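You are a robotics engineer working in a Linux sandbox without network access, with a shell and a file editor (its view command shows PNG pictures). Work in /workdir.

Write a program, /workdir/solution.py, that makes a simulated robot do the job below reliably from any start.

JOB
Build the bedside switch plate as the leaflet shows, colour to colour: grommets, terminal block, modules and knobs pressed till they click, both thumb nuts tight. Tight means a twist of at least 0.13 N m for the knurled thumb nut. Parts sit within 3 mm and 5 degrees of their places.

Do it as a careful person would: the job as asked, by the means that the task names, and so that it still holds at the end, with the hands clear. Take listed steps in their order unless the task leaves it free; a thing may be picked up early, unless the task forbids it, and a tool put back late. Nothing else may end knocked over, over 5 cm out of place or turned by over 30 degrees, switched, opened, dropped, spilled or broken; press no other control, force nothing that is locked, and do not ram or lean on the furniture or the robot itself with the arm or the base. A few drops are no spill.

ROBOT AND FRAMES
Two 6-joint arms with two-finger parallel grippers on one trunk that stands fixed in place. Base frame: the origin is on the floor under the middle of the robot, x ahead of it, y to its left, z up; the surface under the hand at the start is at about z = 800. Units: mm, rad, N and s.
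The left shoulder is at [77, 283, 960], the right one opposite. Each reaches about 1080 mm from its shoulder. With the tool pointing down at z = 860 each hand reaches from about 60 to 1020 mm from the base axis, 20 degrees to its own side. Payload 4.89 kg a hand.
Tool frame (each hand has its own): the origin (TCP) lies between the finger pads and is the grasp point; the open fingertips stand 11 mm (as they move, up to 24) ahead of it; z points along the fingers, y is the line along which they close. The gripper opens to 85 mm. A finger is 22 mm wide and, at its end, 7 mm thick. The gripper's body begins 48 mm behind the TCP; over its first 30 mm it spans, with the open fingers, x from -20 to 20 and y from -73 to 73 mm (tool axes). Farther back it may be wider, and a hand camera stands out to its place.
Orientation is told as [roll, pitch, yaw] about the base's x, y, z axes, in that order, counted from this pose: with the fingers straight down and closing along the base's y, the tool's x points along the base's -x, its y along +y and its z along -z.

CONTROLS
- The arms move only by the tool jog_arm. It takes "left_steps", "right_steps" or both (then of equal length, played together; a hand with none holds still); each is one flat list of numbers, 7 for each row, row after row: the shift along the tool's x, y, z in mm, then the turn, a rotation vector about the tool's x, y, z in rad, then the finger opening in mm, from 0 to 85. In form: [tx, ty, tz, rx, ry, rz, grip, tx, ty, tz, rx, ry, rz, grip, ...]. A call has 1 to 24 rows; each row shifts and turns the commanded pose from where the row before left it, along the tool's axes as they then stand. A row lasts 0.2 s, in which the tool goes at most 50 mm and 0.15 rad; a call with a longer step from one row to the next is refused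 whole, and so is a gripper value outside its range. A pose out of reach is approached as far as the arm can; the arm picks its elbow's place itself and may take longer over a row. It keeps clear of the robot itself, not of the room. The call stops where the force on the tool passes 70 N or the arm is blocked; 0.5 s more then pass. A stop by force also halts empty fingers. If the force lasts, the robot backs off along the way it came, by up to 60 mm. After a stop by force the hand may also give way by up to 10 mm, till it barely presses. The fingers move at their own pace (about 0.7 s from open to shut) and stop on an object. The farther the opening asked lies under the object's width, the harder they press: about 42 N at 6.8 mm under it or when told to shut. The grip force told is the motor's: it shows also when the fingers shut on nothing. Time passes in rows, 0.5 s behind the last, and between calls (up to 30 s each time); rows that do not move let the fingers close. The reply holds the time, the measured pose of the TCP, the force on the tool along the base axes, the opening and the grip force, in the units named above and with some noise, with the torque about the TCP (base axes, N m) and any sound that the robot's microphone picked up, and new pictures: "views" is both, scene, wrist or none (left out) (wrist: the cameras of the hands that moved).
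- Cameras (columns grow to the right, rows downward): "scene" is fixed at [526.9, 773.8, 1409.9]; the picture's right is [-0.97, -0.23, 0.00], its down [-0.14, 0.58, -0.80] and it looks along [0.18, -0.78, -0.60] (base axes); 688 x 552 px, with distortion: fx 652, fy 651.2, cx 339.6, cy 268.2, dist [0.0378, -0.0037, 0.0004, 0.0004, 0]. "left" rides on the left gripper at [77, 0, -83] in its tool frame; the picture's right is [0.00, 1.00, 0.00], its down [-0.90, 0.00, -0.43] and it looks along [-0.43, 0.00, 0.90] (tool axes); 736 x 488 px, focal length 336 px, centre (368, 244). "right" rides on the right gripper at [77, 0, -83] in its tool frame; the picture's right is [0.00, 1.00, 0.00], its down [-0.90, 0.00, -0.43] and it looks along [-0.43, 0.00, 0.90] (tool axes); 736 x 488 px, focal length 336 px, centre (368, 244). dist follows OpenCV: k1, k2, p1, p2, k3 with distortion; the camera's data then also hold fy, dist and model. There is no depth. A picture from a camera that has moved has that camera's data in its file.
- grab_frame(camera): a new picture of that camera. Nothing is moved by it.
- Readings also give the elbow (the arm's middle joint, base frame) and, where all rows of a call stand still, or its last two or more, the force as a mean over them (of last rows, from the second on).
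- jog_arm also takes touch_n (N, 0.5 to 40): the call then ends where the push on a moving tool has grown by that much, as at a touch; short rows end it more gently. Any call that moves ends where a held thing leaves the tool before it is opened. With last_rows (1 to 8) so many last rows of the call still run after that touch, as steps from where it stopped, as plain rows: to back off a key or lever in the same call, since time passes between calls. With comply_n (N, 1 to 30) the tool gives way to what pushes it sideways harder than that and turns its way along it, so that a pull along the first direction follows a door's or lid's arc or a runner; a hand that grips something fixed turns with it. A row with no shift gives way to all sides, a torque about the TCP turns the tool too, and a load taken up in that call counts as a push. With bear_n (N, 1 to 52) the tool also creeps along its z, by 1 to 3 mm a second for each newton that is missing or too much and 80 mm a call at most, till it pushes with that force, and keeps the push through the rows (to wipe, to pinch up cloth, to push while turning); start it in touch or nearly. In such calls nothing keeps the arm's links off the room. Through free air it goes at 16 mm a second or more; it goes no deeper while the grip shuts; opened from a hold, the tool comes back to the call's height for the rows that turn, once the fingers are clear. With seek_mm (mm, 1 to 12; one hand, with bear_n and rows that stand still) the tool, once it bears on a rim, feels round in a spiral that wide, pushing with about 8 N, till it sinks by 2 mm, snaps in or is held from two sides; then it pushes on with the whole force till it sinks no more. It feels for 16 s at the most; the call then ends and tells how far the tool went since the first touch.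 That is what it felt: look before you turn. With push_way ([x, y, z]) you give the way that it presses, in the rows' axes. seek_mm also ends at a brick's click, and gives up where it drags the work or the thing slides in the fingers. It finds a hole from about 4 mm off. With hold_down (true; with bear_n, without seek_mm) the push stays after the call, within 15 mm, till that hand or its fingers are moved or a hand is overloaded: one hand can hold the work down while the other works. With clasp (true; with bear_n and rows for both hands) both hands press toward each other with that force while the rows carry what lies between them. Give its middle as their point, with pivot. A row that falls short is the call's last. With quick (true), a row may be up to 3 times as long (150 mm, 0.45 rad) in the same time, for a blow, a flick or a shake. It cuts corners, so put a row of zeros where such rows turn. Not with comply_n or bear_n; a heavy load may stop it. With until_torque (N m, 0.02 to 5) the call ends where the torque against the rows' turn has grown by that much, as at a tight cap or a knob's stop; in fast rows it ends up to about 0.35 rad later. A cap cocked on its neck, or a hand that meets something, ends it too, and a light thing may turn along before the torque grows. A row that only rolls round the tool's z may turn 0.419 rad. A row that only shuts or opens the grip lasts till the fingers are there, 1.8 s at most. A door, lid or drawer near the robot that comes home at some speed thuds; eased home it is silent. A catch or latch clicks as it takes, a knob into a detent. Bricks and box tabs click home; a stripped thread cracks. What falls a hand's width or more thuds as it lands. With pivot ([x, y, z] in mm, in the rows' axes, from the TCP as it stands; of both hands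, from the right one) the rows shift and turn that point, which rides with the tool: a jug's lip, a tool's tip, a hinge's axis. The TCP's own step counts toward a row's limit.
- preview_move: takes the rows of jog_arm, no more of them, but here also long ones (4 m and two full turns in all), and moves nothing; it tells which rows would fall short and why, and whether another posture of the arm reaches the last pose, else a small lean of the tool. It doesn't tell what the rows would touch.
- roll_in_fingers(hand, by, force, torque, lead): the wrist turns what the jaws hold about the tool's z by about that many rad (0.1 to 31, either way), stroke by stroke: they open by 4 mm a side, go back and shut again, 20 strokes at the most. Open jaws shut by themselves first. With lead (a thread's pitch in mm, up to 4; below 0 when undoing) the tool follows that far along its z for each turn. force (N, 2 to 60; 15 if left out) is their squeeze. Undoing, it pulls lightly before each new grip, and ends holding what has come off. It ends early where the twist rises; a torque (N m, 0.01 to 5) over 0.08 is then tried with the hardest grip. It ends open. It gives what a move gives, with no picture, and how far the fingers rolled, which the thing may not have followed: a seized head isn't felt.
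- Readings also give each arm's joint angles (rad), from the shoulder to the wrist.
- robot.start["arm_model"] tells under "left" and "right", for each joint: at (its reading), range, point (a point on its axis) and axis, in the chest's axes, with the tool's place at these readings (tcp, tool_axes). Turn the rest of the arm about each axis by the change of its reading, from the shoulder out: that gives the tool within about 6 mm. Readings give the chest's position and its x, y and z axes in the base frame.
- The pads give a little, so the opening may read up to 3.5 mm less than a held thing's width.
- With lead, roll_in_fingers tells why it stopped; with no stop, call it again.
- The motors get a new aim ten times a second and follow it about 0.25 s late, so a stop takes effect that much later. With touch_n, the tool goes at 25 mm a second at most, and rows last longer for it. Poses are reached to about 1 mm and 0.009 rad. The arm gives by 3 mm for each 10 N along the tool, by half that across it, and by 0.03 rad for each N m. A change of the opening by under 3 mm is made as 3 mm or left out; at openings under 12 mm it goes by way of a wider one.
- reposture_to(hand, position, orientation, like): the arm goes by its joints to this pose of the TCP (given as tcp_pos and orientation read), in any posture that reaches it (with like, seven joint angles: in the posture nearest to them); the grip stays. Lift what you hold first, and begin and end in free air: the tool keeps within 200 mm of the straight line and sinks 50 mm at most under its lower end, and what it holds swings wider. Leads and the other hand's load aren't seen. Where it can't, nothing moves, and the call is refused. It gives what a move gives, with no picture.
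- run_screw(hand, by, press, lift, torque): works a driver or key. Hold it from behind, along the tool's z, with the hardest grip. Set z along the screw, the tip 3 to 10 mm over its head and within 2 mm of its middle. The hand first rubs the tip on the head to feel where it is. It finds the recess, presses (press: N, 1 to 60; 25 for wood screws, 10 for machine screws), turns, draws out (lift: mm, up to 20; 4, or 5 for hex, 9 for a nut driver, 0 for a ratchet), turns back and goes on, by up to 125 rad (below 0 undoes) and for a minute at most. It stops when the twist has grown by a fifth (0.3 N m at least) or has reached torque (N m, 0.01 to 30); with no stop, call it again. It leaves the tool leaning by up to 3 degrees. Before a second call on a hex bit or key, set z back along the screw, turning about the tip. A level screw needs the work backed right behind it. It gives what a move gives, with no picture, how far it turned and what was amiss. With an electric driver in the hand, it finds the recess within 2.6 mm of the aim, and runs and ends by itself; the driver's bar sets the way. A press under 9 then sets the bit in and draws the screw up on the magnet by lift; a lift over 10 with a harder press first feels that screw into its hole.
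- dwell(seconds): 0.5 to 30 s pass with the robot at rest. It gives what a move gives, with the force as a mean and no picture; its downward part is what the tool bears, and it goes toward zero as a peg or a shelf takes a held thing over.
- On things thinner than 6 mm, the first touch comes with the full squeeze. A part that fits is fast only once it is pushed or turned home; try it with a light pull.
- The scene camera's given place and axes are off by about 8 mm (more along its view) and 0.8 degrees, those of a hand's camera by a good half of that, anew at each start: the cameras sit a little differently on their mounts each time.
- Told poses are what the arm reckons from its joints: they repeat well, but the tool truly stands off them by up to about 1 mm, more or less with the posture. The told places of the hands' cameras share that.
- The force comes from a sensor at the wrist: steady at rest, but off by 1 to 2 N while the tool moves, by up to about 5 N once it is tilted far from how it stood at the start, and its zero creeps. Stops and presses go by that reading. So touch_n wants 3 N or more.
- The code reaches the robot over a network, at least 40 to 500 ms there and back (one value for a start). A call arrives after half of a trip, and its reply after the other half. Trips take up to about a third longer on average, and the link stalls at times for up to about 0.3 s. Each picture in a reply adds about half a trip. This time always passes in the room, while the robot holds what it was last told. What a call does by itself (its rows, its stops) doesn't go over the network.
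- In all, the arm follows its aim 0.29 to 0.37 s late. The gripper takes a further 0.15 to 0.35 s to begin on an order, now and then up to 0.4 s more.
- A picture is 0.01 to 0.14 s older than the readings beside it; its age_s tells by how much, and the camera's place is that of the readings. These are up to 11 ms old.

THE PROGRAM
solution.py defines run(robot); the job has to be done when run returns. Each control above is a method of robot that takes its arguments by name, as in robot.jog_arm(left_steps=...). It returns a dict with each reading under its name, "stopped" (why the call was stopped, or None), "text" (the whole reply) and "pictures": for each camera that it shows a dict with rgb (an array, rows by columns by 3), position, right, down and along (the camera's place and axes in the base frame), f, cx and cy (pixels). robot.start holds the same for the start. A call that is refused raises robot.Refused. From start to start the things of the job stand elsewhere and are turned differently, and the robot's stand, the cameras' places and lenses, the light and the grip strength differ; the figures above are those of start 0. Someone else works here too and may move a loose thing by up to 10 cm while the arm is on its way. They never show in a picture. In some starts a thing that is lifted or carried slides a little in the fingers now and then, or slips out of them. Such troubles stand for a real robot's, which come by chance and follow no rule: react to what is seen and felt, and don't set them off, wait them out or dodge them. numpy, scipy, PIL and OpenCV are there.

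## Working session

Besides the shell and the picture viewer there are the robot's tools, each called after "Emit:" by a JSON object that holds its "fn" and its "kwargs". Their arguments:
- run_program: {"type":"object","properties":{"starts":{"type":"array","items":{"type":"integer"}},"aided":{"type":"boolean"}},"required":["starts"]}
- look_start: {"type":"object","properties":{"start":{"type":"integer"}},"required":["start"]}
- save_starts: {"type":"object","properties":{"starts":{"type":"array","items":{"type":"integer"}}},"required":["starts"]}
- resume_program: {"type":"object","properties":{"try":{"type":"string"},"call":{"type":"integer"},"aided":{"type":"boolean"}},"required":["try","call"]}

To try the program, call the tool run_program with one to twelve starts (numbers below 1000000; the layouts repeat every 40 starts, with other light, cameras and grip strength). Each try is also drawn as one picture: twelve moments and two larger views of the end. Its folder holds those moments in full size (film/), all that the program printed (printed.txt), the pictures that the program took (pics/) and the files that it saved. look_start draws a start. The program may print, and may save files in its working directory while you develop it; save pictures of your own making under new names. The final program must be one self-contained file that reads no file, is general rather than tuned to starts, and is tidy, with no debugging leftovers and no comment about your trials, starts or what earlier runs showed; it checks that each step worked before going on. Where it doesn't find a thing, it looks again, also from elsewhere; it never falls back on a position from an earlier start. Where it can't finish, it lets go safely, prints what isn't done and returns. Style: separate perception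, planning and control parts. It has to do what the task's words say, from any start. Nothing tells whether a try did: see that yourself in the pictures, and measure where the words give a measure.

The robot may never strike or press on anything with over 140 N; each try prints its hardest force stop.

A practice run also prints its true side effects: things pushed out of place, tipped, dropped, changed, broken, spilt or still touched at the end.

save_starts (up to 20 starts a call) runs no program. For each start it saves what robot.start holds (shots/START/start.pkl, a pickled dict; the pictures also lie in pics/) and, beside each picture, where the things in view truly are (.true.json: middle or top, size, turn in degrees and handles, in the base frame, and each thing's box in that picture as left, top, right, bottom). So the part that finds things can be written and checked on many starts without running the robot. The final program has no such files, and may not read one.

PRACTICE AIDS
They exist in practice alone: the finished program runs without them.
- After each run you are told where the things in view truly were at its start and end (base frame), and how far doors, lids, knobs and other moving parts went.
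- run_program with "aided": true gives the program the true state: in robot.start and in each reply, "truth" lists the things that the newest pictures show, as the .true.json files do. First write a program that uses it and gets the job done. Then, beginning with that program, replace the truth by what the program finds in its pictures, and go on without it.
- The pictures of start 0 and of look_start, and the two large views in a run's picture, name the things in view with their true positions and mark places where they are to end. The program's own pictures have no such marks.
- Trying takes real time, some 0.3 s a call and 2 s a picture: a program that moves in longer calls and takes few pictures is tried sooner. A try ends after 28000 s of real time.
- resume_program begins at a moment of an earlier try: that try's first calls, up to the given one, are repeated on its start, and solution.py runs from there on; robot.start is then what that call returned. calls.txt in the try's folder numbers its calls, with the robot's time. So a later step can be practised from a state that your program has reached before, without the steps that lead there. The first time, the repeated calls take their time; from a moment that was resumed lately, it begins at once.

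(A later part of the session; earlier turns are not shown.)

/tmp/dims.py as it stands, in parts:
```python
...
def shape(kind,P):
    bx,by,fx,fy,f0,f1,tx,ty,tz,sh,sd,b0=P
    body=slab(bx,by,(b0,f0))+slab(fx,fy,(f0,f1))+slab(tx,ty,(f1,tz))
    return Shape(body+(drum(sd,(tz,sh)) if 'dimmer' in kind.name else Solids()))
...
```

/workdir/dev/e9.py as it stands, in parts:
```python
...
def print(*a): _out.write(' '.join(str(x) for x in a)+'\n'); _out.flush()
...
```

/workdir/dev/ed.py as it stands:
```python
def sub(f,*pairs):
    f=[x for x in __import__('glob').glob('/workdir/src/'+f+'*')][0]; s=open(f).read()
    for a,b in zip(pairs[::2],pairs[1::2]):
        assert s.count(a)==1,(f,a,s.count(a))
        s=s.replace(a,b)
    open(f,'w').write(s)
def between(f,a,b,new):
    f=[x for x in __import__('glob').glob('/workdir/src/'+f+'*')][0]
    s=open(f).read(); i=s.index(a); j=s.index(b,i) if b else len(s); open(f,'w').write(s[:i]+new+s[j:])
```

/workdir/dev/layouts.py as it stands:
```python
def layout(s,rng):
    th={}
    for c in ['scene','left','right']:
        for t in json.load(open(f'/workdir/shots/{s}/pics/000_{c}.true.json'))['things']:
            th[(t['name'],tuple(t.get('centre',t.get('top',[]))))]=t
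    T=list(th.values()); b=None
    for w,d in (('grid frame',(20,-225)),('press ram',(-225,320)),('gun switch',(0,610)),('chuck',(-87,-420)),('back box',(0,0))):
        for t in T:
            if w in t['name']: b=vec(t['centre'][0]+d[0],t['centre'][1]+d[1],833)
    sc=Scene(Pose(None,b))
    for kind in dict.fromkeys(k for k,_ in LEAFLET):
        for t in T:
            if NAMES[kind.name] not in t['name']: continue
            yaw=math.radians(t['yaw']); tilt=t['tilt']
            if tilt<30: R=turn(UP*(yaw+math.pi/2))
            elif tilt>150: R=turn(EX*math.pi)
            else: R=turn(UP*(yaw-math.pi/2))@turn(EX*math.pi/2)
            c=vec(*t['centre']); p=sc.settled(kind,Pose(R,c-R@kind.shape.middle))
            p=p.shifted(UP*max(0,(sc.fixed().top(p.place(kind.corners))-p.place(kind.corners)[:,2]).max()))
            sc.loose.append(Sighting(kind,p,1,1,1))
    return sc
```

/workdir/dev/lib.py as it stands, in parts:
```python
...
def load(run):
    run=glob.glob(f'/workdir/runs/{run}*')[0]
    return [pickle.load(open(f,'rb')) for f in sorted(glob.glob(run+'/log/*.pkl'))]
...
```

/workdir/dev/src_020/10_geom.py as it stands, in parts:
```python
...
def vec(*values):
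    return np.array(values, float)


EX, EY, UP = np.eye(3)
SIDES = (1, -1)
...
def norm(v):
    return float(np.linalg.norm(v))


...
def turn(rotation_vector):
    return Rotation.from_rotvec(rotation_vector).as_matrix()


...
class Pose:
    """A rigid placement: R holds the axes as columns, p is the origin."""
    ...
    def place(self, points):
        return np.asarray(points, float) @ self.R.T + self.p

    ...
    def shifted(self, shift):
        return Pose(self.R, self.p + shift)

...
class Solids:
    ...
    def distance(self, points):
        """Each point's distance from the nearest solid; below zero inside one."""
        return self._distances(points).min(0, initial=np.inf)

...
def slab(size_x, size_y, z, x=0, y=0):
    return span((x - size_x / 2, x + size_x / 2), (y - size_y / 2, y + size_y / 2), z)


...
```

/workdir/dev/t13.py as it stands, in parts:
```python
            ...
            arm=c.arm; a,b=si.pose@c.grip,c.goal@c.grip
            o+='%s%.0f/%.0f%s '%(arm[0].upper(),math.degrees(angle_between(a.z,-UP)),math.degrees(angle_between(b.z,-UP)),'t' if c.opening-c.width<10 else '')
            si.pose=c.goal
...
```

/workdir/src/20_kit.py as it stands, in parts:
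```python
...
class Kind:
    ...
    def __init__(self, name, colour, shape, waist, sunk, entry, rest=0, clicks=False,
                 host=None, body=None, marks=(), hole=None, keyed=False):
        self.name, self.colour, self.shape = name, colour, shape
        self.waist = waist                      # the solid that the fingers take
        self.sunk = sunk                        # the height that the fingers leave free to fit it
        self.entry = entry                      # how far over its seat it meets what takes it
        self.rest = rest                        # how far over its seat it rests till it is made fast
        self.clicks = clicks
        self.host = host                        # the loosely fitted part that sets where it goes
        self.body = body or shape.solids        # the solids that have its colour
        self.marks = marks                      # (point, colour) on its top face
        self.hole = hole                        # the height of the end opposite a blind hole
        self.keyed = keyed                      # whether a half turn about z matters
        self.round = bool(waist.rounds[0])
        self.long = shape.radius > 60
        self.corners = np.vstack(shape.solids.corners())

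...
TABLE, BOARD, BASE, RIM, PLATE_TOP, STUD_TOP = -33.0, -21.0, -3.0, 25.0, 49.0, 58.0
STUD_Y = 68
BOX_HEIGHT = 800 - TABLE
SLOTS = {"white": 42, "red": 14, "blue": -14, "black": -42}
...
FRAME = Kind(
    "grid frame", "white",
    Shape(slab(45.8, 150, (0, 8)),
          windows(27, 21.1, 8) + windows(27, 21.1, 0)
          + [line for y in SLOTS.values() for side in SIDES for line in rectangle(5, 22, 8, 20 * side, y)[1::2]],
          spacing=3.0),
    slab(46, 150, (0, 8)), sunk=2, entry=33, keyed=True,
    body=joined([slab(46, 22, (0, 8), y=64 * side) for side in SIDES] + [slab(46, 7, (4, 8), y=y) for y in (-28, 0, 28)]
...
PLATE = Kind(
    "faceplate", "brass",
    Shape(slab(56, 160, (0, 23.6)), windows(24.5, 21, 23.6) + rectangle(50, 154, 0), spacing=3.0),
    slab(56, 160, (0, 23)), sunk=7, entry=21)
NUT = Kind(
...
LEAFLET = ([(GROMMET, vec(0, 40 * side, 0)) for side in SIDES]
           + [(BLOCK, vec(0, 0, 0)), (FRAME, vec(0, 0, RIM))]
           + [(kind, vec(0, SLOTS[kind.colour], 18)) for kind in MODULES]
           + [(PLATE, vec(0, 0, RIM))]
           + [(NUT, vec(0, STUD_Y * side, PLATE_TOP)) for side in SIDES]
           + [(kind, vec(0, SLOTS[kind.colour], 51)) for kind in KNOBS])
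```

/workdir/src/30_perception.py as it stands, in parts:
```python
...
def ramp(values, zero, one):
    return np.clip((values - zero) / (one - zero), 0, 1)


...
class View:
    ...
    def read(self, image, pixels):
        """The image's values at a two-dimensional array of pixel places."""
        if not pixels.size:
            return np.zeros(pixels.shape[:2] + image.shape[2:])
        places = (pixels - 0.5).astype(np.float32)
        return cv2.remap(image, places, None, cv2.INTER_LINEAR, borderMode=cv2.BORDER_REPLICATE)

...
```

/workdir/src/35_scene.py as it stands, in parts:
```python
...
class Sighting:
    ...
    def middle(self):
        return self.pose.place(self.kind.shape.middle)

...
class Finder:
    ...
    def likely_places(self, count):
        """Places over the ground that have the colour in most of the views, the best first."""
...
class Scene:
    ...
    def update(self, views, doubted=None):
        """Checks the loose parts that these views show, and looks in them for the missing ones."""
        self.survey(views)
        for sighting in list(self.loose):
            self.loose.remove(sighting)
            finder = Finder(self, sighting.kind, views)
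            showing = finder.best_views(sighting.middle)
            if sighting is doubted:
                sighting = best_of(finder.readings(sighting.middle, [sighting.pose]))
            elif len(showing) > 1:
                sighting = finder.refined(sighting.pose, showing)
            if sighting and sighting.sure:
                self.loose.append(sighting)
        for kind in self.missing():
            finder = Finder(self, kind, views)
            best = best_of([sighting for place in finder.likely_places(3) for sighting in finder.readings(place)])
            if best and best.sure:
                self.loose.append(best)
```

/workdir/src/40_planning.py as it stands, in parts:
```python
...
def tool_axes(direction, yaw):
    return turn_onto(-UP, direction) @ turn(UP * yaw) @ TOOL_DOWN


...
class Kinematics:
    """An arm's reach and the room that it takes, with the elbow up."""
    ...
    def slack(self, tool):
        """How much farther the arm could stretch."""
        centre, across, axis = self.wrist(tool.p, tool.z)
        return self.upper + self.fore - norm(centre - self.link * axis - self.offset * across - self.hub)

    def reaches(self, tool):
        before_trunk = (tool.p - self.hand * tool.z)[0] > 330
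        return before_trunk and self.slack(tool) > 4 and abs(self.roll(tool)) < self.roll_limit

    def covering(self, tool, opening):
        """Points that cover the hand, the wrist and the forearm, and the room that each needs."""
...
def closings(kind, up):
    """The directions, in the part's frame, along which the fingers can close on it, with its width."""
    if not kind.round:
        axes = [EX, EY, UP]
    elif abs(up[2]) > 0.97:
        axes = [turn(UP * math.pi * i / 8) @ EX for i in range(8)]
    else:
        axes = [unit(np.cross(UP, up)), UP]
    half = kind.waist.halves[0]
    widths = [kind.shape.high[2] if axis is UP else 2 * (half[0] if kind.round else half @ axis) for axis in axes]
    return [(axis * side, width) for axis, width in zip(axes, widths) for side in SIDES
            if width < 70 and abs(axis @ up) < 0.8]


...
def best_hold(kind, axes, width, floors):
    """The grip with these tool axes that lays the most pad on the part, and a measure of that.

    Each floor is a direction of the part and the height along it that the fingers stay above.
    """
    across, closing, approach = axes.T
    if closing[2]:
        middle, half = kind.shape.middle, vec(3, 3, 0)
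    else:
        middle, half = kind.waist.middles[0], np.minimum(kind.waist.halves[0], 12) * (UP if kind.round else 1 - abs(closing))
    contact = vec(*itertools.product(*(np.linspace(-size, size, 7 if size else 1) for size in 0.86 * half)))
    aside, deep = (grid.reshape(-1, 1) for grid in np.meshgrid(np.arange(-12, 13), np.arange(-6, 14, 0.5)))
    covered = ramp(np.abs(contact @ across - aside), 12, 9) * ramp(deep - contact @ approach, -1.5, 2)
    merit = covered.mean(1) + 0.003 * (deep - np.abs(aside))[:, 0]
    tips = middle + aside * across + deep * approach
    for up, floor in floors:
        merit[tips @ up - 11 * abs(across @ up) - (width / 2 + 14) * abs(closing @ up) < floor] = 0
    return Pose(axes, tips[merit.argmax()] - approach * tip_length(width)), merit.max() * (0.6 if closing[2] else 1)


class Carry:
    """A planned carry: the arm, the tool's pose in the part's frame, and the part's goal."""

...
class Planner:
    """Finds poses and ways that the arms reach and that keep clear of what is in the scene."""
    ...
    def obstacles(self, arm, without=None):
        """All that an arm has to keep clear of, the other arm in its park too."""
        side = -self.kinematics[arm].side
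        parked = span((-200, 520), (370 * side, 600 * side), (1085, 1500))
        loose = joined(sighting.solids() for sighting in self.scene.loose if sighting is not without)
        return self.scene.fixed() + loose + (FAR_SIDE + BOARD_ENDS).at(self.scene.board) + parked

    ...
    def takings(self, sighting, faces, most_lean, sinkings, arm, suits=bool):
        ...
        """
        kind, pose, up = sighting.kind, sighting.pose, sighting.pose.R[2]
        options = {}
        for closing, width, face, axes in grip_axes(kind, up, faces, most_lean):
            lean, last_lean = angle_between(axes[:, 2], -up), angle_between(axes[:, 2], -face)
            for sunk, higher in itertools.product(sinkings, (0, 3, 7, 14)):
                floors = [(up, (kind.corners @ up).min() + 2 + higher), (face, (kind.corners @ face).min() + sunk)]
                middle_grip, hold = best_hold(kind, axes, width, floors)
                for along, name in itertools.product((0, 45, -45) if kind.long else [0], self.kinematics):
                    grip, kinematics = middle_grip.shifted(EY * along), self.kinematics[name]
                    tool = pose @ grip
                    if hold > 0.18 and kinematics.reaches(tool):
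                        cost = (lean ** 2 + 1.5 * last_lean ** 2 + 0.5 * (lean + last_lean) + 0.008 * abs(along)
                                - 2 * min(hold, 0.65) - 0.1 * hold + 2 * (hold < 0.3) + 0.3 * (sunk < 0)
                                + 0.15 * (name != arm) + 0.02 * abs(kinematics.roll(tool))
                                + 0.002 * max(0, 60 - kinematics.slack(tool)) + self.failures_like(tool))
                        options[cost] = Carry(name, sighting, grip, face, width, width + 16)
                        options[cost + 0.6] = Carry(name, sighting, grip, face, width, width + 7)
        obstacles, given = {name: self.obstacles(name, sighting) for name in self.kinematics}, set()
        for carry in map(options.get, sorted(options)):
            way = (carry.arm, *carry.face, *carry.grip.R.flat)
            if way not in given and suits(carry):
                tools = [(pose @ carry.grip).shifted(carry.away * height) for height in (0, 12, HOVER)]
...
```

View /workdir/runs/021_start15/pics/000_scene.png

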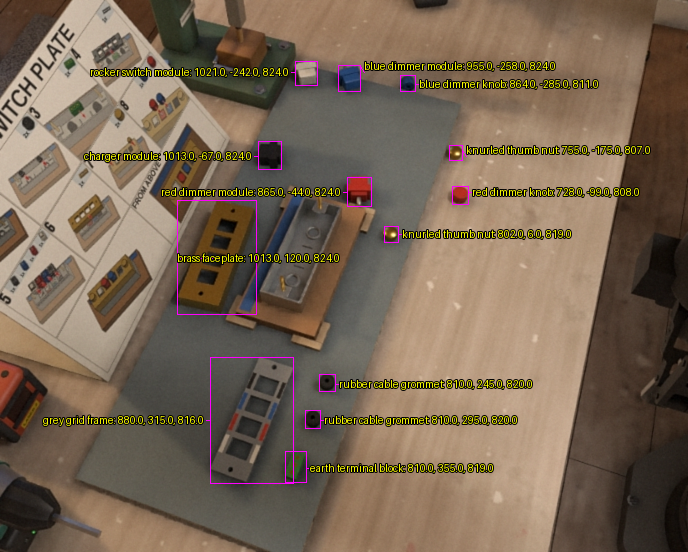

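```bash
cd /workdir && export OMP_NUM_THREADS=1 && cat > /tmp/v.py <<'E'
exec(open('/workdir/dev/lib.py').read()); exec(open('/workdir/dev/layouts.py').read())
st=pickle.load(open('/workdir/shots/0/start.pkl','rb'))
K={h:Kinematics(st['arm_model'][h],vec(*st['chest position'])) for h in ('left','right')}
print({k:v for k,v in K['left'].__dict__.items() if k!='park'})
for s,kind,idx in ((4,FRAME,3),(31,FRAME,3),(15,PLATE,8)):
    sc=layout(s,np.random.default_rng(s)); pl=Planner(sc,K)
    for k,seat in LEAFLET[:idx]:
        sc.loose.remove([x for x in sc.loose if x.kind is k][0]); sc.fitted.append((k,seat))
    si=[x for x in sc.loose if x.kind is kind][0]
    print(s,sc.box.p,[(x.kind.name,x.middle.round().tolist()) for x in sc.loose if norm(x.middle-si.middle)<160])
    for name in K:
      for along in (0,45,-45,60,-60):
        o=''
        for lean in (0,10,20,30,40,-10,-20,-30,-40):
          for yaw in (1,-1):
            R=turn(EX*math.radians(lean))@tool_axes(-UP,yaw*math.pi/2); tip=si.pose.place((0,along,3+11*abs(math.sin(math.radians(lean)))))
            t=Pose(si.pose.R@R,tip-si.pose.R@R[:,2]*20)
            w=kind.waist.halves[0][0]*2
            if K[name].reaches(t):
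                p,r=K[name].covering(t,w+7); o+=' %d%s:%.0f/%.0f'%(lean,'+-'[yaw<0],K[name].slack(t),(pl.obstacles(name,si).distance(p)-r).min())
        print(name,along,o)
E
python3 /tmp/v.py
```

```text
{'hub': array([ 59.9, 420.2, 959.9]), 'upper': 425.0320800322514, 'fore': 391.9446802635402, 'offset': np.float64(-134.00034), 'link': np.float64(99.99249000000005), 'hand': np.float64(242.09007999999992), 'roll_limit': 2.93433, 'side': np.float64(1.0)}
4 [850. -60. 833.] [('grid frame', [949.0, -42.0, 816.0])]
left 0 
left 45  -40+:12/-80 -40-:12/-80
left -45 
left 60  -40+:17/-88 -40-:17/-88
left -60 
right 0 
right 45 
right -45  40+:9/-14 40-:9/3
right 60 
right -60  40+:11/-9 40-:11/3
31 [850. -60. 833.] [('grid frame', [960.0, -40.0, 816.0])]
left 0 
left 45 
left -45 
left 60 
left -60 
right 0  40+:6/-13 40-:6/3
right 45 
right -45  30+:6/3 30-:6/3 40+:17/-15 40-:17/3
right 60 
right -60  30+:9/3 30-:9/3 40+:20/-8 40-:20/3
15 [900.  90. 833.] [('faceplate', [1013.0, 120.0, 824.0])]
left 0 
left 45 
left -45 
left 60 
left -60 
right 0 
right 45 
right -45 
right 60 
right -60 
```

```bash
cd /workdir && export OMP_NUM_THREADS=1 && cat > /tmp/v.py <<'E'
exec(open('/workdir/dev/lib.py').read()); exec(open('/workdir/dev/layouts.py').read())
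st=pickle.load(open('/workdir/shots/0/start.pkl','rb'))
K={h:Kinematics(st['arm_model'][h],vec(*st['chest position'])) for h in ('left','right')}
for s,kind,name,sg in ((4,FRAME,'right',1),(31,FRAME,'right',1),(15,PLATE,'left',-1)):
    sc=layout(s,np.random.default_rng(s)); si=[x for x in sc.loose if x.kind is kind][0]
    print(s,sc.box.p,[(x.kind.name,x.middle.round().tolist()) for x in sc.loose if norm(x.middle-si.middle)<260])
    for along in (0,45):
      for lean in (0,15,30):
        o=''
        for skew in (0,4,8,12,16):
            R=turn(EY*-math.radians(skew))@turn(EX*sg*math.radians(lean))@tool_axes(-UP,math.pi/2); tip=si.middle+(0,-sg*along,3)
            t=Pose(R,tip-R[:,2]*20); o+=' %d: %4.0f/%4.0f'%(skew,K[name].slack(t),K[name].slack(t.shifted(UP*36)))
        print(name,along,lean,o)
E
python3 /tmp/v.py
```

```text
4 [850. -60. 833.] [('grommet', [760.0, 40.0, 820.0]), ('grommet', [769.0, -16.0, 820.0]), ('grid frame', [949.0, -42.0, 816.0]), ('red dimmer', [976.0, -215.0, 824.0]), ('blue dimmer', [758.0, -210.0, 824.0]), ('charger', [921.0, -201.0, 824.0]), ('faceplate', [891.0, 129.0, 824.0]), ('thumb nut', [917.0, -265.0, 819.0])]
right 0 0  0:  -48/ -54 4:  -31/ -36 8:  -14/ -19 12:    3/  -2 16:   19/  14
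right 0 15  0:  -22/ -27 4:   -5/ -10 8:   12/   7 12:   27/  23 16:   43/  39
right 0 30  0:   -0/  -4 4:   15/  11 8:   30/  26 12:   44/  41 16:   58/  55
right 45 0  0:  -32/ -38 4:  -14/ -19 8:    4/  -2 12:   21/  16 16:   37/  32
right 45 15  0:   -8/ -14 4:    9/   4 8:   26/  21 12:   42/  38 16:   58/  54
right 45 30  0:   11/   6 4:   27/  22 8:   42/  38 12:   56/  53 16:   70/  67
31 [850. -60. 833.] [('grommet', [799.0, 81.0, 820.0]), ('grommet', [799.0, 149.0, 820.0]), ('terminal block', [759.0, 31.0, 819.0]), ('grid frame', [960.0, -40.0, 816.0]), ('rocker switch', [758.0, -180.0, 824.0]), ('red dimmer', [951.0, -203.0, 824.0]), ('blue dimmer', [919.0, -277.0, 824.0]), ('charger', [894.0, -207.0, 824.0]), ('faceplate', [906.0, 185.0, 824.0])]
right 0 0  0:  -59/ -65 4:  -42/ -47 8:  -24/ -30 12:   -8/ -13 16:    8/   3
right 0 15  0:  -33/ -38 4:  -16/ -21 8:    0/  -4 12:   16/  12 16:   32/  28
right 0 30  0:  -11/ -16 4:    4/   0 8:   19/  15 12:   33/  30 16:   46/  43
right 45 0  0:  -43/ -48 4:  -25/ -30 8:   -7/ -13 12:   10/   5 16:   26/  21
right 45 15  0:  -19/ -25 4:   -2/  -7 8:   15/  10 12:   31/  27 16:   47/  43
right 45 30  0:   -0/  -5 4:   15/  11 8:   30/  27 12:   45/  42 16:   59/  56
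15 [900.  90. 833.] [('grommet', [810.0, 245.0, 820.0]), ('grid frame', [880.0, 315.0, 816.0]), ('red dimmer', [865.0, -44.0, 824.0]), ('charger', [1013.0, -67.0, 824.0]), ('faceplate', [1013.0, 120.0, 824.0]), ('thumb nut', [802.0, 6.0, 819.0])]
left 0 0  0:  -83/ -88 4:  -64/ -70 8:  -47/ -52 12:  -29/ -34 16:  -13/ -18
left 0 15  0:  -63/ -68 4:  -45/ -50 8:  -28/ -33 12:  -11/ -16 16:    5/   1
left 0 30  0:  -47/ -51 4:  -31/ -35 8:  -15/ -19 12:   -0/  -4 16:   14/  11
left 45 0  0:  -70/ -76 4:  -52/ -57 8:  -33/ -39 12:  -16/ -21 16:    1/  -4
left 45 15  0:  -53/ -59 4:  -35/ -41 8:  -18/ -23 12:   -1/  -6 16:   16/  11
left 45 30  0:  -40/ -45 4:  -24/ -28 8:   -8/ -12 12:    7/   4 16:   22/  19
```

```bash
cd /workdir && export OMP_NUM_THREADS=1 && python3 - <<'E'
exec(open('/workdir/dev/ed.py').read())
sub('20','''host=None, body=None, marks=(), hole=None, keyed=False):''','''host=None, body=None, marks=(), hole=None, keyed=False, web=None):''')
sub('20','''        self.sunk = sunk  ''','''        self.web = web                          # the bar between two windows, which they can take instead
        self.sunk = sunk  ''')
sub('20','''sunk=2, entry=33, keyed=True,''','''sunk=1.5, entry=33, keyed=True, web=slab(27, WEB, (2, 8)),''')
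sub('20','''sunk=7, entry=21)''','''sunk=7, entry=21, web=slab(24.5, WEB, (19.6, 23.6)))''')
sub('20','''STUD_Y = 68
''','''STUD_Y, WEB = 68, 7
''')
sub('40','''    return [(axis * side, width) for axis, width in zip(axes, widths) for side in SIDES
''','''    if kind.web and up[2] > 0.99:
        axes, widths = axes + [EY], widths + [WEB]
    return [(axis * side, width) for axis, width in zip(axes, widths) for side in SIDES
''')
between('40','''    across, closing, approach = axes.T
''','''    tips = middle''','''    across, closing, approach = axes.T
    waist = kind.web if width == WEB else kind.waist
    if closing[2]:
        middle, half = kind.shape.middle, vec(3, 3, 0)
    else:
        middle, half = waist.middles[0], np.minimum(waist.halves[0], 12) * (UP if kind.round else 1 - abs(closing))
    aside, deep = (grid.reshape(-1, 1) for grid in np.meshgrid(np.arange(-12, 13, 0.5), np.arange(-6, 14, 0.5)))

    def covered(points):
        return ramp(np.abs(points @ across - aside), 12, 9) * ramp(deep - points @ approach, -1.5, 2)

    contact = vec(*itertools.product(*(np.linspace(-size, size, 7 if size else 1) for size in 0.86 * half)))
    merit = covered(contact).mean(1) + 0.003 * (deep - np.abs(aside))[:, 0]
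    if width == WEB:
        rims = vec(*((side * (waist.halves[0, 0] + x), 0, half[2]) for x in range(-1, 20, 2) for side in SIDES))
        merit[covered(rims).max(1) > 0] = 0
''')
sub('40','''                for along, name in itertools.product((0, 45, -45) if kind.long else [0], self.kinematics):''',
'''                for along, name in itertools.product((0, 28, -28, 50, -50)[:3 if width == WEB else 5 if kind.long else 1], self.kinematics):''')
sub('40','''+ 0.3 * (sunk < 0)
''','''+ 0.3 * (sunk < 0) + 0.8 * (width == WEB)
''')
sub('35','finder.likely_places(3)','finder.likely_places(5)')
E
sed -i "s/'t' if c.opening-c.width<10 else ''/('t' if c.opening-c.width<10 else '')+('w' if c.width==WEB else '')/" dev/t13.py; python3 dev/t13.py 4 15 31 1 0 9 38
```

```text
4 [850. -60.] 6s max 1.4 grog:R grog:R terb:L R grif:R23/23w rocs:R53/38 R redd:R30/60 R blud:R45/45 R chac:R8/8 R53/38 R facf:L8/8 thun:R8/8 thun:R redk:R bluk:R 
15 [900.  90.] 13s max 1.3 grog:L grog:L15/15 terb:L8/8 grif:L rocs:Sr(-57,57) R38/38 R53/38 L redd:R R45/45 L8/8 blud:R8/8 R38/53 L15/15 chac:R38/53 L15/15 facf:L30/30w L thun:L thun:R15/15 redk:L8/8 bluk:R8/7 R L53/38 L15/15 
31 [850. -60.] 8s max 1.8 grog:R grog:R8/8 terb:R grif:R23/23w rocs:R53/38 R redd:R38/53 R blud:R R53/38 R chac:R R53/38 R facf:L8/8 thun:R8/8 thun:R redk:R bluk:R15/15t R38/53 R 
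1 [850.  40.] 10s max 1.5 grog:L grog:L8/8 terb:L grif:L rocs:R53/38 L8/8 redd:L8/8 L38/53 L blud:R R30/60 R8/8 chac:R38/53 R8/8 facf:L thun:L L53/38 L thun:R redk:R R30/60 L bluk:R8/8 
0 [750.  90.] 7s max 1.3 grog:L grog:L terb:L grif:L rocs:R30/60 R redd:L L53/38 L blud:L53/38 L chac:L L38/53 L facf:L thun:L L30/60 L thun:L redk:L bluk:R 
9 [850. 140.] 10s max 1.5 grog:L grog:L terb:L grif:L rocs:R15/15 L30/60 L redd:Sl(-50,0) L45/45t L blud:R R45/45 L chac:Sl(-49,49) L30/60t L facf:L thun:L thun:L53/38 L45/45 L redk:L8/8 bluk:L 
38 [850.  40.] 10s max 1.8 grog:L grog:L8/8 terb:L grif:L rocs:R R45/45 L redd:R L blud:R53/38t L chac:R30/30 R53/38 L8/8 facf:L thun:R L thun:R redk:R L bluk:R8/8 
```

```bash
cd /workdir && ls && wc -l src/*.py && cat dev/build.sh && cat src/10_geom.py src/20_kit.py
```

```text
cases
dev
out.txt
pics
runs
shots
solution.py
src
start0
tab.py
tab.txt
tab2.py
  206 src/10_geom.py
  164 src/20_kit.py
  213 src/30_perception.py
  356 src/35_scene.py
  430 src/40_planning.py
  114 src/50_control.py
  410 src/60_job.py
 1893 total
cd /workdir; if [ "$1" = clean ]; then cat src/*.py > solution.py; else cat src/*.py dev/footer.py > solution.py; fi; python3 -c "import solution" && wc -l solution.py
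"""Builds the bedside switch plate with a two-armed robot.

Parts of this file: geometry, the kit, perception, planning, control and the job.
Units are mm, rad and N; poses are in the robot's base frame unless said otherwise.
"""
import functools
import itertools
import math

import cv2
import numpy as np
from scipy import fft, ndimage
from scipy.spatial.transform import Rotation


# ======================================================================================
# Geometry
# ======================================================================================

def vec(*values):
    return np.array(values, float)


EX, EY, UP = np.eye(3)
SIDES = (1, -1)
TOOL_DOWN = np.diag([-1.0, 1.0, -1.0])


def norm(v):
    return float(np.linalg.norm(v))


def unit(v):
    return v / (np.linalg.norm(v, axis=-1, keepdims=True) + 1e-12)


def turn(rotation_vector):
    return Rotation.from_rotvec(rotation_vector).as_matrix()


def turn_vector(matrix):
    return Rotation.from_matrix(matrix).as_rotvec()


def angle_between(a, b):
    return math.acos(min(1.0, max(-1.0, float(a @ b))))


def turn_onto(a, b):
    """The least turn that takes the unit vector a to b."""
    return turn(unit(np.cross(a, b)) * angle_between(a, b))


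def axes_from(z, x):
    """Right-handed axes with the given z and with x as near as can be to the given x."""
    z = unit(z)
    x = unit(x - z * (x @ z))
    return np.column_stack([x, np.cross(z, x), z])


class Pose:
    """A rigid placement: R holds the axes as columns, p is the origin."""

    def __init__(self, R=None, p=(0, 0, 0)):
        self.R = np.eye(3) if R is None else R
        self.p = np.array(p, float)

    def __matmul__(self, other):
        return Pose(self.R @ other.R, self.R @ other.p + self.p)

    def inverse(self):
        return Pose(self.R.T, -self.R.T @ self.p)

    def place(self, points):
        return np.asarray(points, float) @ self.R.T + self.p

    def local(self, points):
        return (np.asarray(points, float) - self.p) @ self.R

    def shifted(self, shift):
        return Pose(self.R, self.p + shift)

    def turned(self, rotation_vector, about):
        R = turn(rotation_vector)
        return Pose(R @ self.R, R @ (self.p - about) + about)

    def toward(self, other, share):
        return Pose(turn(turn_vector(other.R @ self.R.T) * share) @ self.R, self.p + (other.p - self.p) * share)

    def angle_to(self, other):
        return math.acos(min(1.0, max(-1.0, (np.sum(self.R * other.R) - 1) / 2)))

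    @property
    def z(self):
        return self.R[:, 2]


class Solids:
    """Boxes and cylinders, stacked so that many points are tested against them at once."""

    def __init__(self, axes=(), middles=(), halves=(), rounds=()):
        self.axes = np.reshape(axes, (-1, 3, 3))
        self.middles = np.reshape(middles, (-1, 3))
        self.halves = np.reshape(halves, (-1, 3))
        self.rounds = np.array(rounds, bool)

    def __add__(self, other):
        return Solids(*map(np.concatenate, zip(self._arrays(), other._arrays())))

    def _arrays(self):
        return self.axes, self.middles, self.halves, self.rounds

    def _local(self, points):
        return (points[None] - self.middles[:, None]) @ self.axes

    def at(self, pose):
        return Solids(pose.R @ self.axes, pose.place(self.middles), self.halves, self.rounds)

    def grown(self, margin):
        return Solids(self.axes, self.middles, self.halves + margin, self.rounds)

    def _chosen(self, keep):
        return Solids(*(array[keep] for array in self._arrays()))

    def near(self, point, radius):
        return self._chosen(self._distances(point[None])[:, 0] < radius)

    def over(self, height):
        """Those that reach higher than this."""
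        return self._chosen(self.middles[:, 2] + (np.abs(self.axes[:, 2]) * self.halves).sum(1) > height)

    def _distances(self, points):
        local = self._local(points)
        over = np.abs(local) - self.halves[:, None]
        radial = np.hypot(local[self.rounds, :, 0], local[self.rounds, :, 1])
        over[self.rounds, :, 0] = radial - self.halves[self.rounds, :1]
        over[self.rounds, :, 1] = -np.inf
        return np.linalg.norm(np.maximum(over, 0), axis=2) + np.minimum(over.max(2), 0)

    def distance(self, points):
        """Each point's distance from the nearest solid; below zero inside one."""
        return self._distances(points).min(0, initial=np.inf)

    def top(self, points):
        """The height of the highest of these upright solids over or under each point."""
        tops = np.zeros(points.shape[:-1])
        for axes, middle, half in zip(self.axes, self.middles, self.halves):
            covers = (np.abs((points - middle) @ axes[:, :2]) < half[:2]).all(-1)
            tops = np.maximum(tops, covers * (middle[2] + half[2]))
        return tops

    def corners(self):
        """For each solid, points whose hull it is."""
        box = vec(*itertools.product(SIDES, repeat=3))
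        prism = vec(*((math.cos(a), math.sin(a), z) for a in np.arange(16) * math.pi / 8 for z in SIDES))
        return [middle + ((prism if is_round else box) * half) @ axes.T
                for axes, middle, half, is_round in zip(*self._arrays())]

    def hide(self, points, eye):
        """Which points have a solid between them and the eye."""
        start = self._local(points)
        ray = unit(self._local(eye[None]) - start) + 1e-9
        low, high = (-self.halves[:, None] - start) / ray, (self.halves[:, None] - start) / ray
        enter, leave = np.minimum(low, high).max(2), np.maximum(low, high).min(2)
        flat_start, flat_ray = start[self.rounds, :, :2], ray[self.rounds, :, :2]
        a, b = (flat_ray ** 2).sum(2), (flat_start * flat_ray).sum(2)
        c = (flat_start ** 2).sum(2) - self.halves[self.rounds, :1] ** 2
        root = np.sqrt(np.maximum(b * b - a * c, 0))
        enter[self.rounds] = np.maximum(enter[self.rounds], (-b - root) / a)
        leave[self.rounds] = np.minimum(leave[self.rounds], (-b + root) / a)
        length = np.linalg.norm(eye - points, axis=1)
        return (np.minimum(leave, length) - np.maximum(enter, 0) > 0.3).any(0)


def span(x, y, z):
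    """The box that spans these three ranges."""
    ranges = np.array([x, y, z], float)
    return Solids(np.eye(3), ranges.mean(1), np.abs(np.diff(ranges)) / 2, [False])


def slab(size_x, size_y, z, x=0, y=0):
    return span((x - size_x / 2, x + size_x / 2), (y - size_y / 2, y + size_y / 2), z)


def drum(diameter, z, x=0, y=0):
    box = slab(diameter, diameter, z, x, y)
    return Solids(box.axes, box.middles, box.halves, [True])


def joined(solids):
    return sum(solids, Solids())


def rectangle(size_x, size_y, z, x=0, y=0):
    """The sides of a level rectangle, as pairs of end points."""
    corners = vec(x, y, z) + vec((1, 1, 0), (-1, 1, 0), (-1, -1, 0), (1, -1, 0)) * (size_x / 2, size_y / 2, 0)
    return list(zip(corners, np.roll(corners, 1, 0)))


def circle(diameter, z, x=0, y=0):
    """A level circle, as short tangents given by their end points."""
    count = max(10, round(1.5 * diameter))
    angles = np.arange(count) * 2 * math.pi / count
    outward = np.column_stack([np.cos(angles), np.sin(angles), 0 * angles])
    points, along = vec(x, y, z) + outward * diameter / 2, np.cross(UP, outward) * 0.1
    return list(zip(points - along, points + along))


# ======================================================================================
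# The kit
# ======================================================================================

class Shape:
    """What a thing looks like: solids with sharp edges, smooth ones, and lines drawn on them."""

    def __init__(self, solids, lines=(), smooth=Solids(), spacing=2.0):
        self.sharp, self.solids, self.spacing = solids, solids + smooth, spacing
        self.low = (self.solids.middles - self.solids.halves).min(0)
        self.high = (self.solids.middles + self.solids.halves).max(0)
        self.middle = (self.low + self.high) / 2
        self.radius = norm(self.high - self.middle)
        lines = list(lines)
        for (x, y, z), (a, b, c), is_round in zip(solids.middles, solids.halves, solids.rounds):
            if is_round:
                lines += circle(2 * a, z - c, x, y) + circle(2 * a, z + c, x, y)
            else:
                bottom, top = rectangle(2 * a, 2 * b, z - c, x, y), rectangle(2 * a, 2 * b, z + c, x, y)
                lines += bottom + top + [(below[0], above[0]) for below, above in zip(bottom, top)]
        self.points, self.tangents = self._sampled(lines)

    def _sampled(self, lines):
        points, tangents = [np.zeros((0, 3))], [np.zeros((0, 3))]
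        for a, b in lines:
            count = max(1, int(norm(b - a) / self.spacing))
            points.append(a + np.outer((np.arange(count) + 0.5) / count, b - a))
            tangents.append(np.tile(unit(b - a), (count, 1)))
        return np.vstack(points), np.vstack(tangents)

    def edges(self, eye):
        """Points and tangents of the edges that the shape does not itself hide from this eye."""
        flanks = []
        for middle, half in zip(self.sharp.middles[self.sharp.rounds], self.sharp.halves[self.sharp.rounds]):
            toward = (eye - middle) * (1, 1, 0)
            if norm(toward) > 1.5 * half[0]:
                for sign in (-1, 1):
                    flank = middle + turn(UP * sign * math.acos(half[0] / norm(toward))) @ unit(toward) * half[0]
                    flanks.append((flank - UP * half[2], flank + UP * half[2]))
        points, tangents = self._sampled(flanks)
        points, tangents = np.vstack([self.points, points]), np.vstack([self.tangents, tangents])
        shown = ~self.solids.hide(points, eye)
        return points[shown], tangents[shown]


class Kind:
    """A kind of part. Its frame has its origin under its middle and lies as the box's when fitted."""

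    def __init__(self, name, colour, shape, waist, sunk, entry, rest=0, clicks=False,
                 host=None, body=None, marks=(), hole=None, keyed=False, web=None):
        self.name, self.colour, self.shape = name, colour, shape
        self.waist = waist                      # the solid that the fingers take
        self.web = web                          # the bar between two windows, which they can take instead
        self.sunk = sunk                        # the height that the fingers leave free to fit it
        self.entry = entry                      # how far over its seat it meets what takes it
        self.rest = rest                        # how far over its seat it rests till it is made fast
        self.clicks = clicks
        self.host = host                        # the loosely fitted part that sets where it goes
        self.body = body or shape.solids        # the solids that have its colour
        self.marks = marks                      # (point, colour) on its top face
        self.hole = hole                        # the height of the end opposite a blind hole
        self.keyed = keyed                      # whether a half turn about z matters
        self.round = bool(waist.rounds[0])
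        self.long = shape.radius > 60
        self.corners = np.vstack(shape.solids.corners())

    def alike(self, a, b):
        """The angle between two sets of axes, for all that can be seen of the part."""
        if self.round:
            return angle_between(a[:, 2], b[:, 2])
        turns = [np.eye(3)] if self.keyed else [np.eye(3), np.diag([-1, -1, 1])]
        return math.acos(min(1, max(max(np.trace(a.T @ b @ half) - 1 for half in turns) / 2, -1)))

    def faces(self):
        """The part's own directions that point up when it rests on level ground."""
        return [UP, EX, -UP] if self.round else [UP, EX, EY, -UP]

    def nearest_face(self, up):
        faces = [UP, -UP, unit(up * (1, 1, 0) + 1e-6 * EX)] if self.round else [*np.eye(3), *-np.eye(3)]
        return max(faces, key=lambda face: face @ up)


# Heights in the back box's frame, whose origin is the middle of its floor; x points to the stripe.
TABLE, BOARD, BASE, RIM, PLATE_TOP, STUD_TOP = -33.0, -21.0, -3.0, 25.0, 49.0, 58.0
STUD_Y, WEB = 68, 7
BOX_HEIGHT = 800 - TABLE
SLOTS = {"white": 42, "red": 14, "blue": -14, "black": -42}

STRIPE = slab(16, 200, (BASE, BASE), x=44.1)
STUDS = joined(drum(4.7, (RIM, STUD_TOP), y=STUD_Y * side) for side in SIDES)
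STEEL = slab(56, 160, (BASE, RIM))
CLEATS = joined(span((x * a, x * b), (y * c, y * d), (BOARD, BOARD + 9))
                for x in SIDES for y in SIDES for a, b, c, d in ((56, 67, 76, 117), (26, 56, 106, 117)))
BACK_BOX = Shape(
    joined([slab(110, 210, (BOARD, BASE)), slab(51, 155, (BASE, 0)), STUDS]
           + [span((25 * side, 28 * side), (-80, 80), (BASE, RIM)) for side in SIDES]
           + [span((-28, 28), (77 * side, 80 * side), (BASE, RIM)) for side in SIDES]
           + [span((-9, 9), (61 * side, 77 * side), (RIM - 3, RIM)) for side in SIDES]
           + [drum(20, (0, 3.5), y=40 * side) for side in SIDES]),
    lines=rectangle(16, 200, BASE, x=44.1) + circle(16, 3.5, y=40) + circle(16, 3.5, y=-40), spacing=4.0)
WORK_BOARD = Shape(slab(280, 720, (TABLE, BOARD), x=10), spacing=10.0)
TABLE_TOP = slab(3000, 3000, (TABLE - 50, TABLE))


def windows(size_x, size_y, z):
    holes = circle(6.3, z, y=STUD_Y) + circle(6.3, z, y=-STUD_Y)
    return holes + [side for y in SLOTS.values() for side in rectangle(size_x, size_y, z, y=y)]


def module_kind(name, colour, top=Solids(), lines=()):
    body = slab(26, 19.2, (0, 15.2)) + slab(33.8, 23.7, (15.2, 26.8)) + slab(22.8, 18.6, (26.8, 31.4))
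    return Kind(name, colour, Shape(body + top, lines), slab(34, 24, (15, 27)), sunk=17.5, entry=15, rest=4,
                clicks=True, host=FRAME, body=body)


def knob_kind(colour):
    side = drum(22, (0, 14.6))
    shape = Shape(side, circle(7, 0), drum(19, (14.6, 16)))
    return Kind(colour + " knob", colour, shape, side, sunk=3.5, entry=11, rest=6.5, clicks=True, host=PLATE, hole=16)


GROMMET = Kind(
    "grommet", "black",
    Shape(drum(18.9, (4.8, 14.3)), circle(16.7, 16) + circle(5.5, 16) + circle(11, 0) + circle(5.5, 0),
          drum(11, (0, 2.4)) + drum(14, (2.4, 4.8)) + drum(16.7, (14.3, 16))),
    drum(19, (4.8, 14.3)), sunk=7.5, entry=5, rest=1, clicks=True)
BLOCK = Kind(
    "terminal block", "green",
    Shape(slab(14, 30, (0, 14.8)), [line for y in (-9, 0, 9) for line in circle(5, 14.8, y=y)]),
    slab(14, 30, (0, 15)), sunk=5.5, entry=7, rest=2, clicks=True,
    marks=[((0, y, 15), "brass") for y in (-9, 0, 9)])
FRAME = Kind(
    "grid frame", "white",
    Shape(slab(45.8, 150, (0, 8)),
          windows(27, 21.1, 8) + windows(27, 21.1, 0)
          + [line for y in SLOTS.values() for side in SIDES for line in rectangle(5, 22, 8, 20 * side, y)[1::2]],
          spacing=3.0),
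    slab(46, 150, (0, 8)), sunk=1.5, entry=33, keyed=True, web=slab(27, WEB, (2, 8)),
    body=joined([slab(46, 22, (0, 8), y=64 * side) for side in SIDES] + [slab(46, 7, (4, 8), y=y) for y in (-28, 0, 28)]
                + [slab(4, 106, (4, 8), x=15.5 * side) for side in SIDES]),
    marks=[((20 * side, SLOTS[colour] + y, 8), colour) for colour in ("red", "blue") for side in SIDES for y in (-5, 5)])
PLATE = Kind(
    "faceplate", "brass",
    Shape(slab(56, 160, (0, 23.6)), windows(24.5, 21, 23.6) + rectangle(50, 154, 0), spacing=3.0),
    slab(56, 160, (0, 23)), sunk=7, entry=21, web=slab(24.5, WEB, (19.6, 23.6)))
NUT = Kind(
    "thumb nut", "brass",
    Shape(drum(18.9, (0, 11.4)), circle(5.5, 0), drum(13, (11.4, 12.9)) + drum(6, (12.9, 14))),
    drum(19, (0, 11.4)), sunk=3.5, entry=9, rest=5, hole=14)
SHAFT = drum(5.7, (31.4, 43.2))
PORTS = [line for side in SIDES for line in rectangle(5.4, 12.6, 31.4, x=4.7 * side)]
MODULES = [module_kind("rocker switch", "white"), module_kind("red dimmer", "red", SHAFT),
           module_kind("blue dimmer", "blue", SHAFT), module_kind("charger", "black", lines=PORTS)]
KNOBS = [knob_kind("red"), knob_kind("blue")]

# The leaflet's steps, in order: what goes where in the box's frame.
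LEAFLET = ([(GROMMET, vec(0, 40 * side, 0)) for side in SIDES]
           + [(BLOCK, vec(0, 0, 0)), (FRAME, vec(0, 0, RIM))]
           + [(kind, vec(0, SLOTS[kind.colour], 18)) for kind in MODULES]
           + [(PLATE, vec(0, 0, RIM))]
           + [(NUT, vec(0, STUD_Y * side, PLATE_TOP)) for side in SIDES]
           + [(kind, vec(0, SLOTS[kind.colour], 51)) for kind in KNOBS])
```

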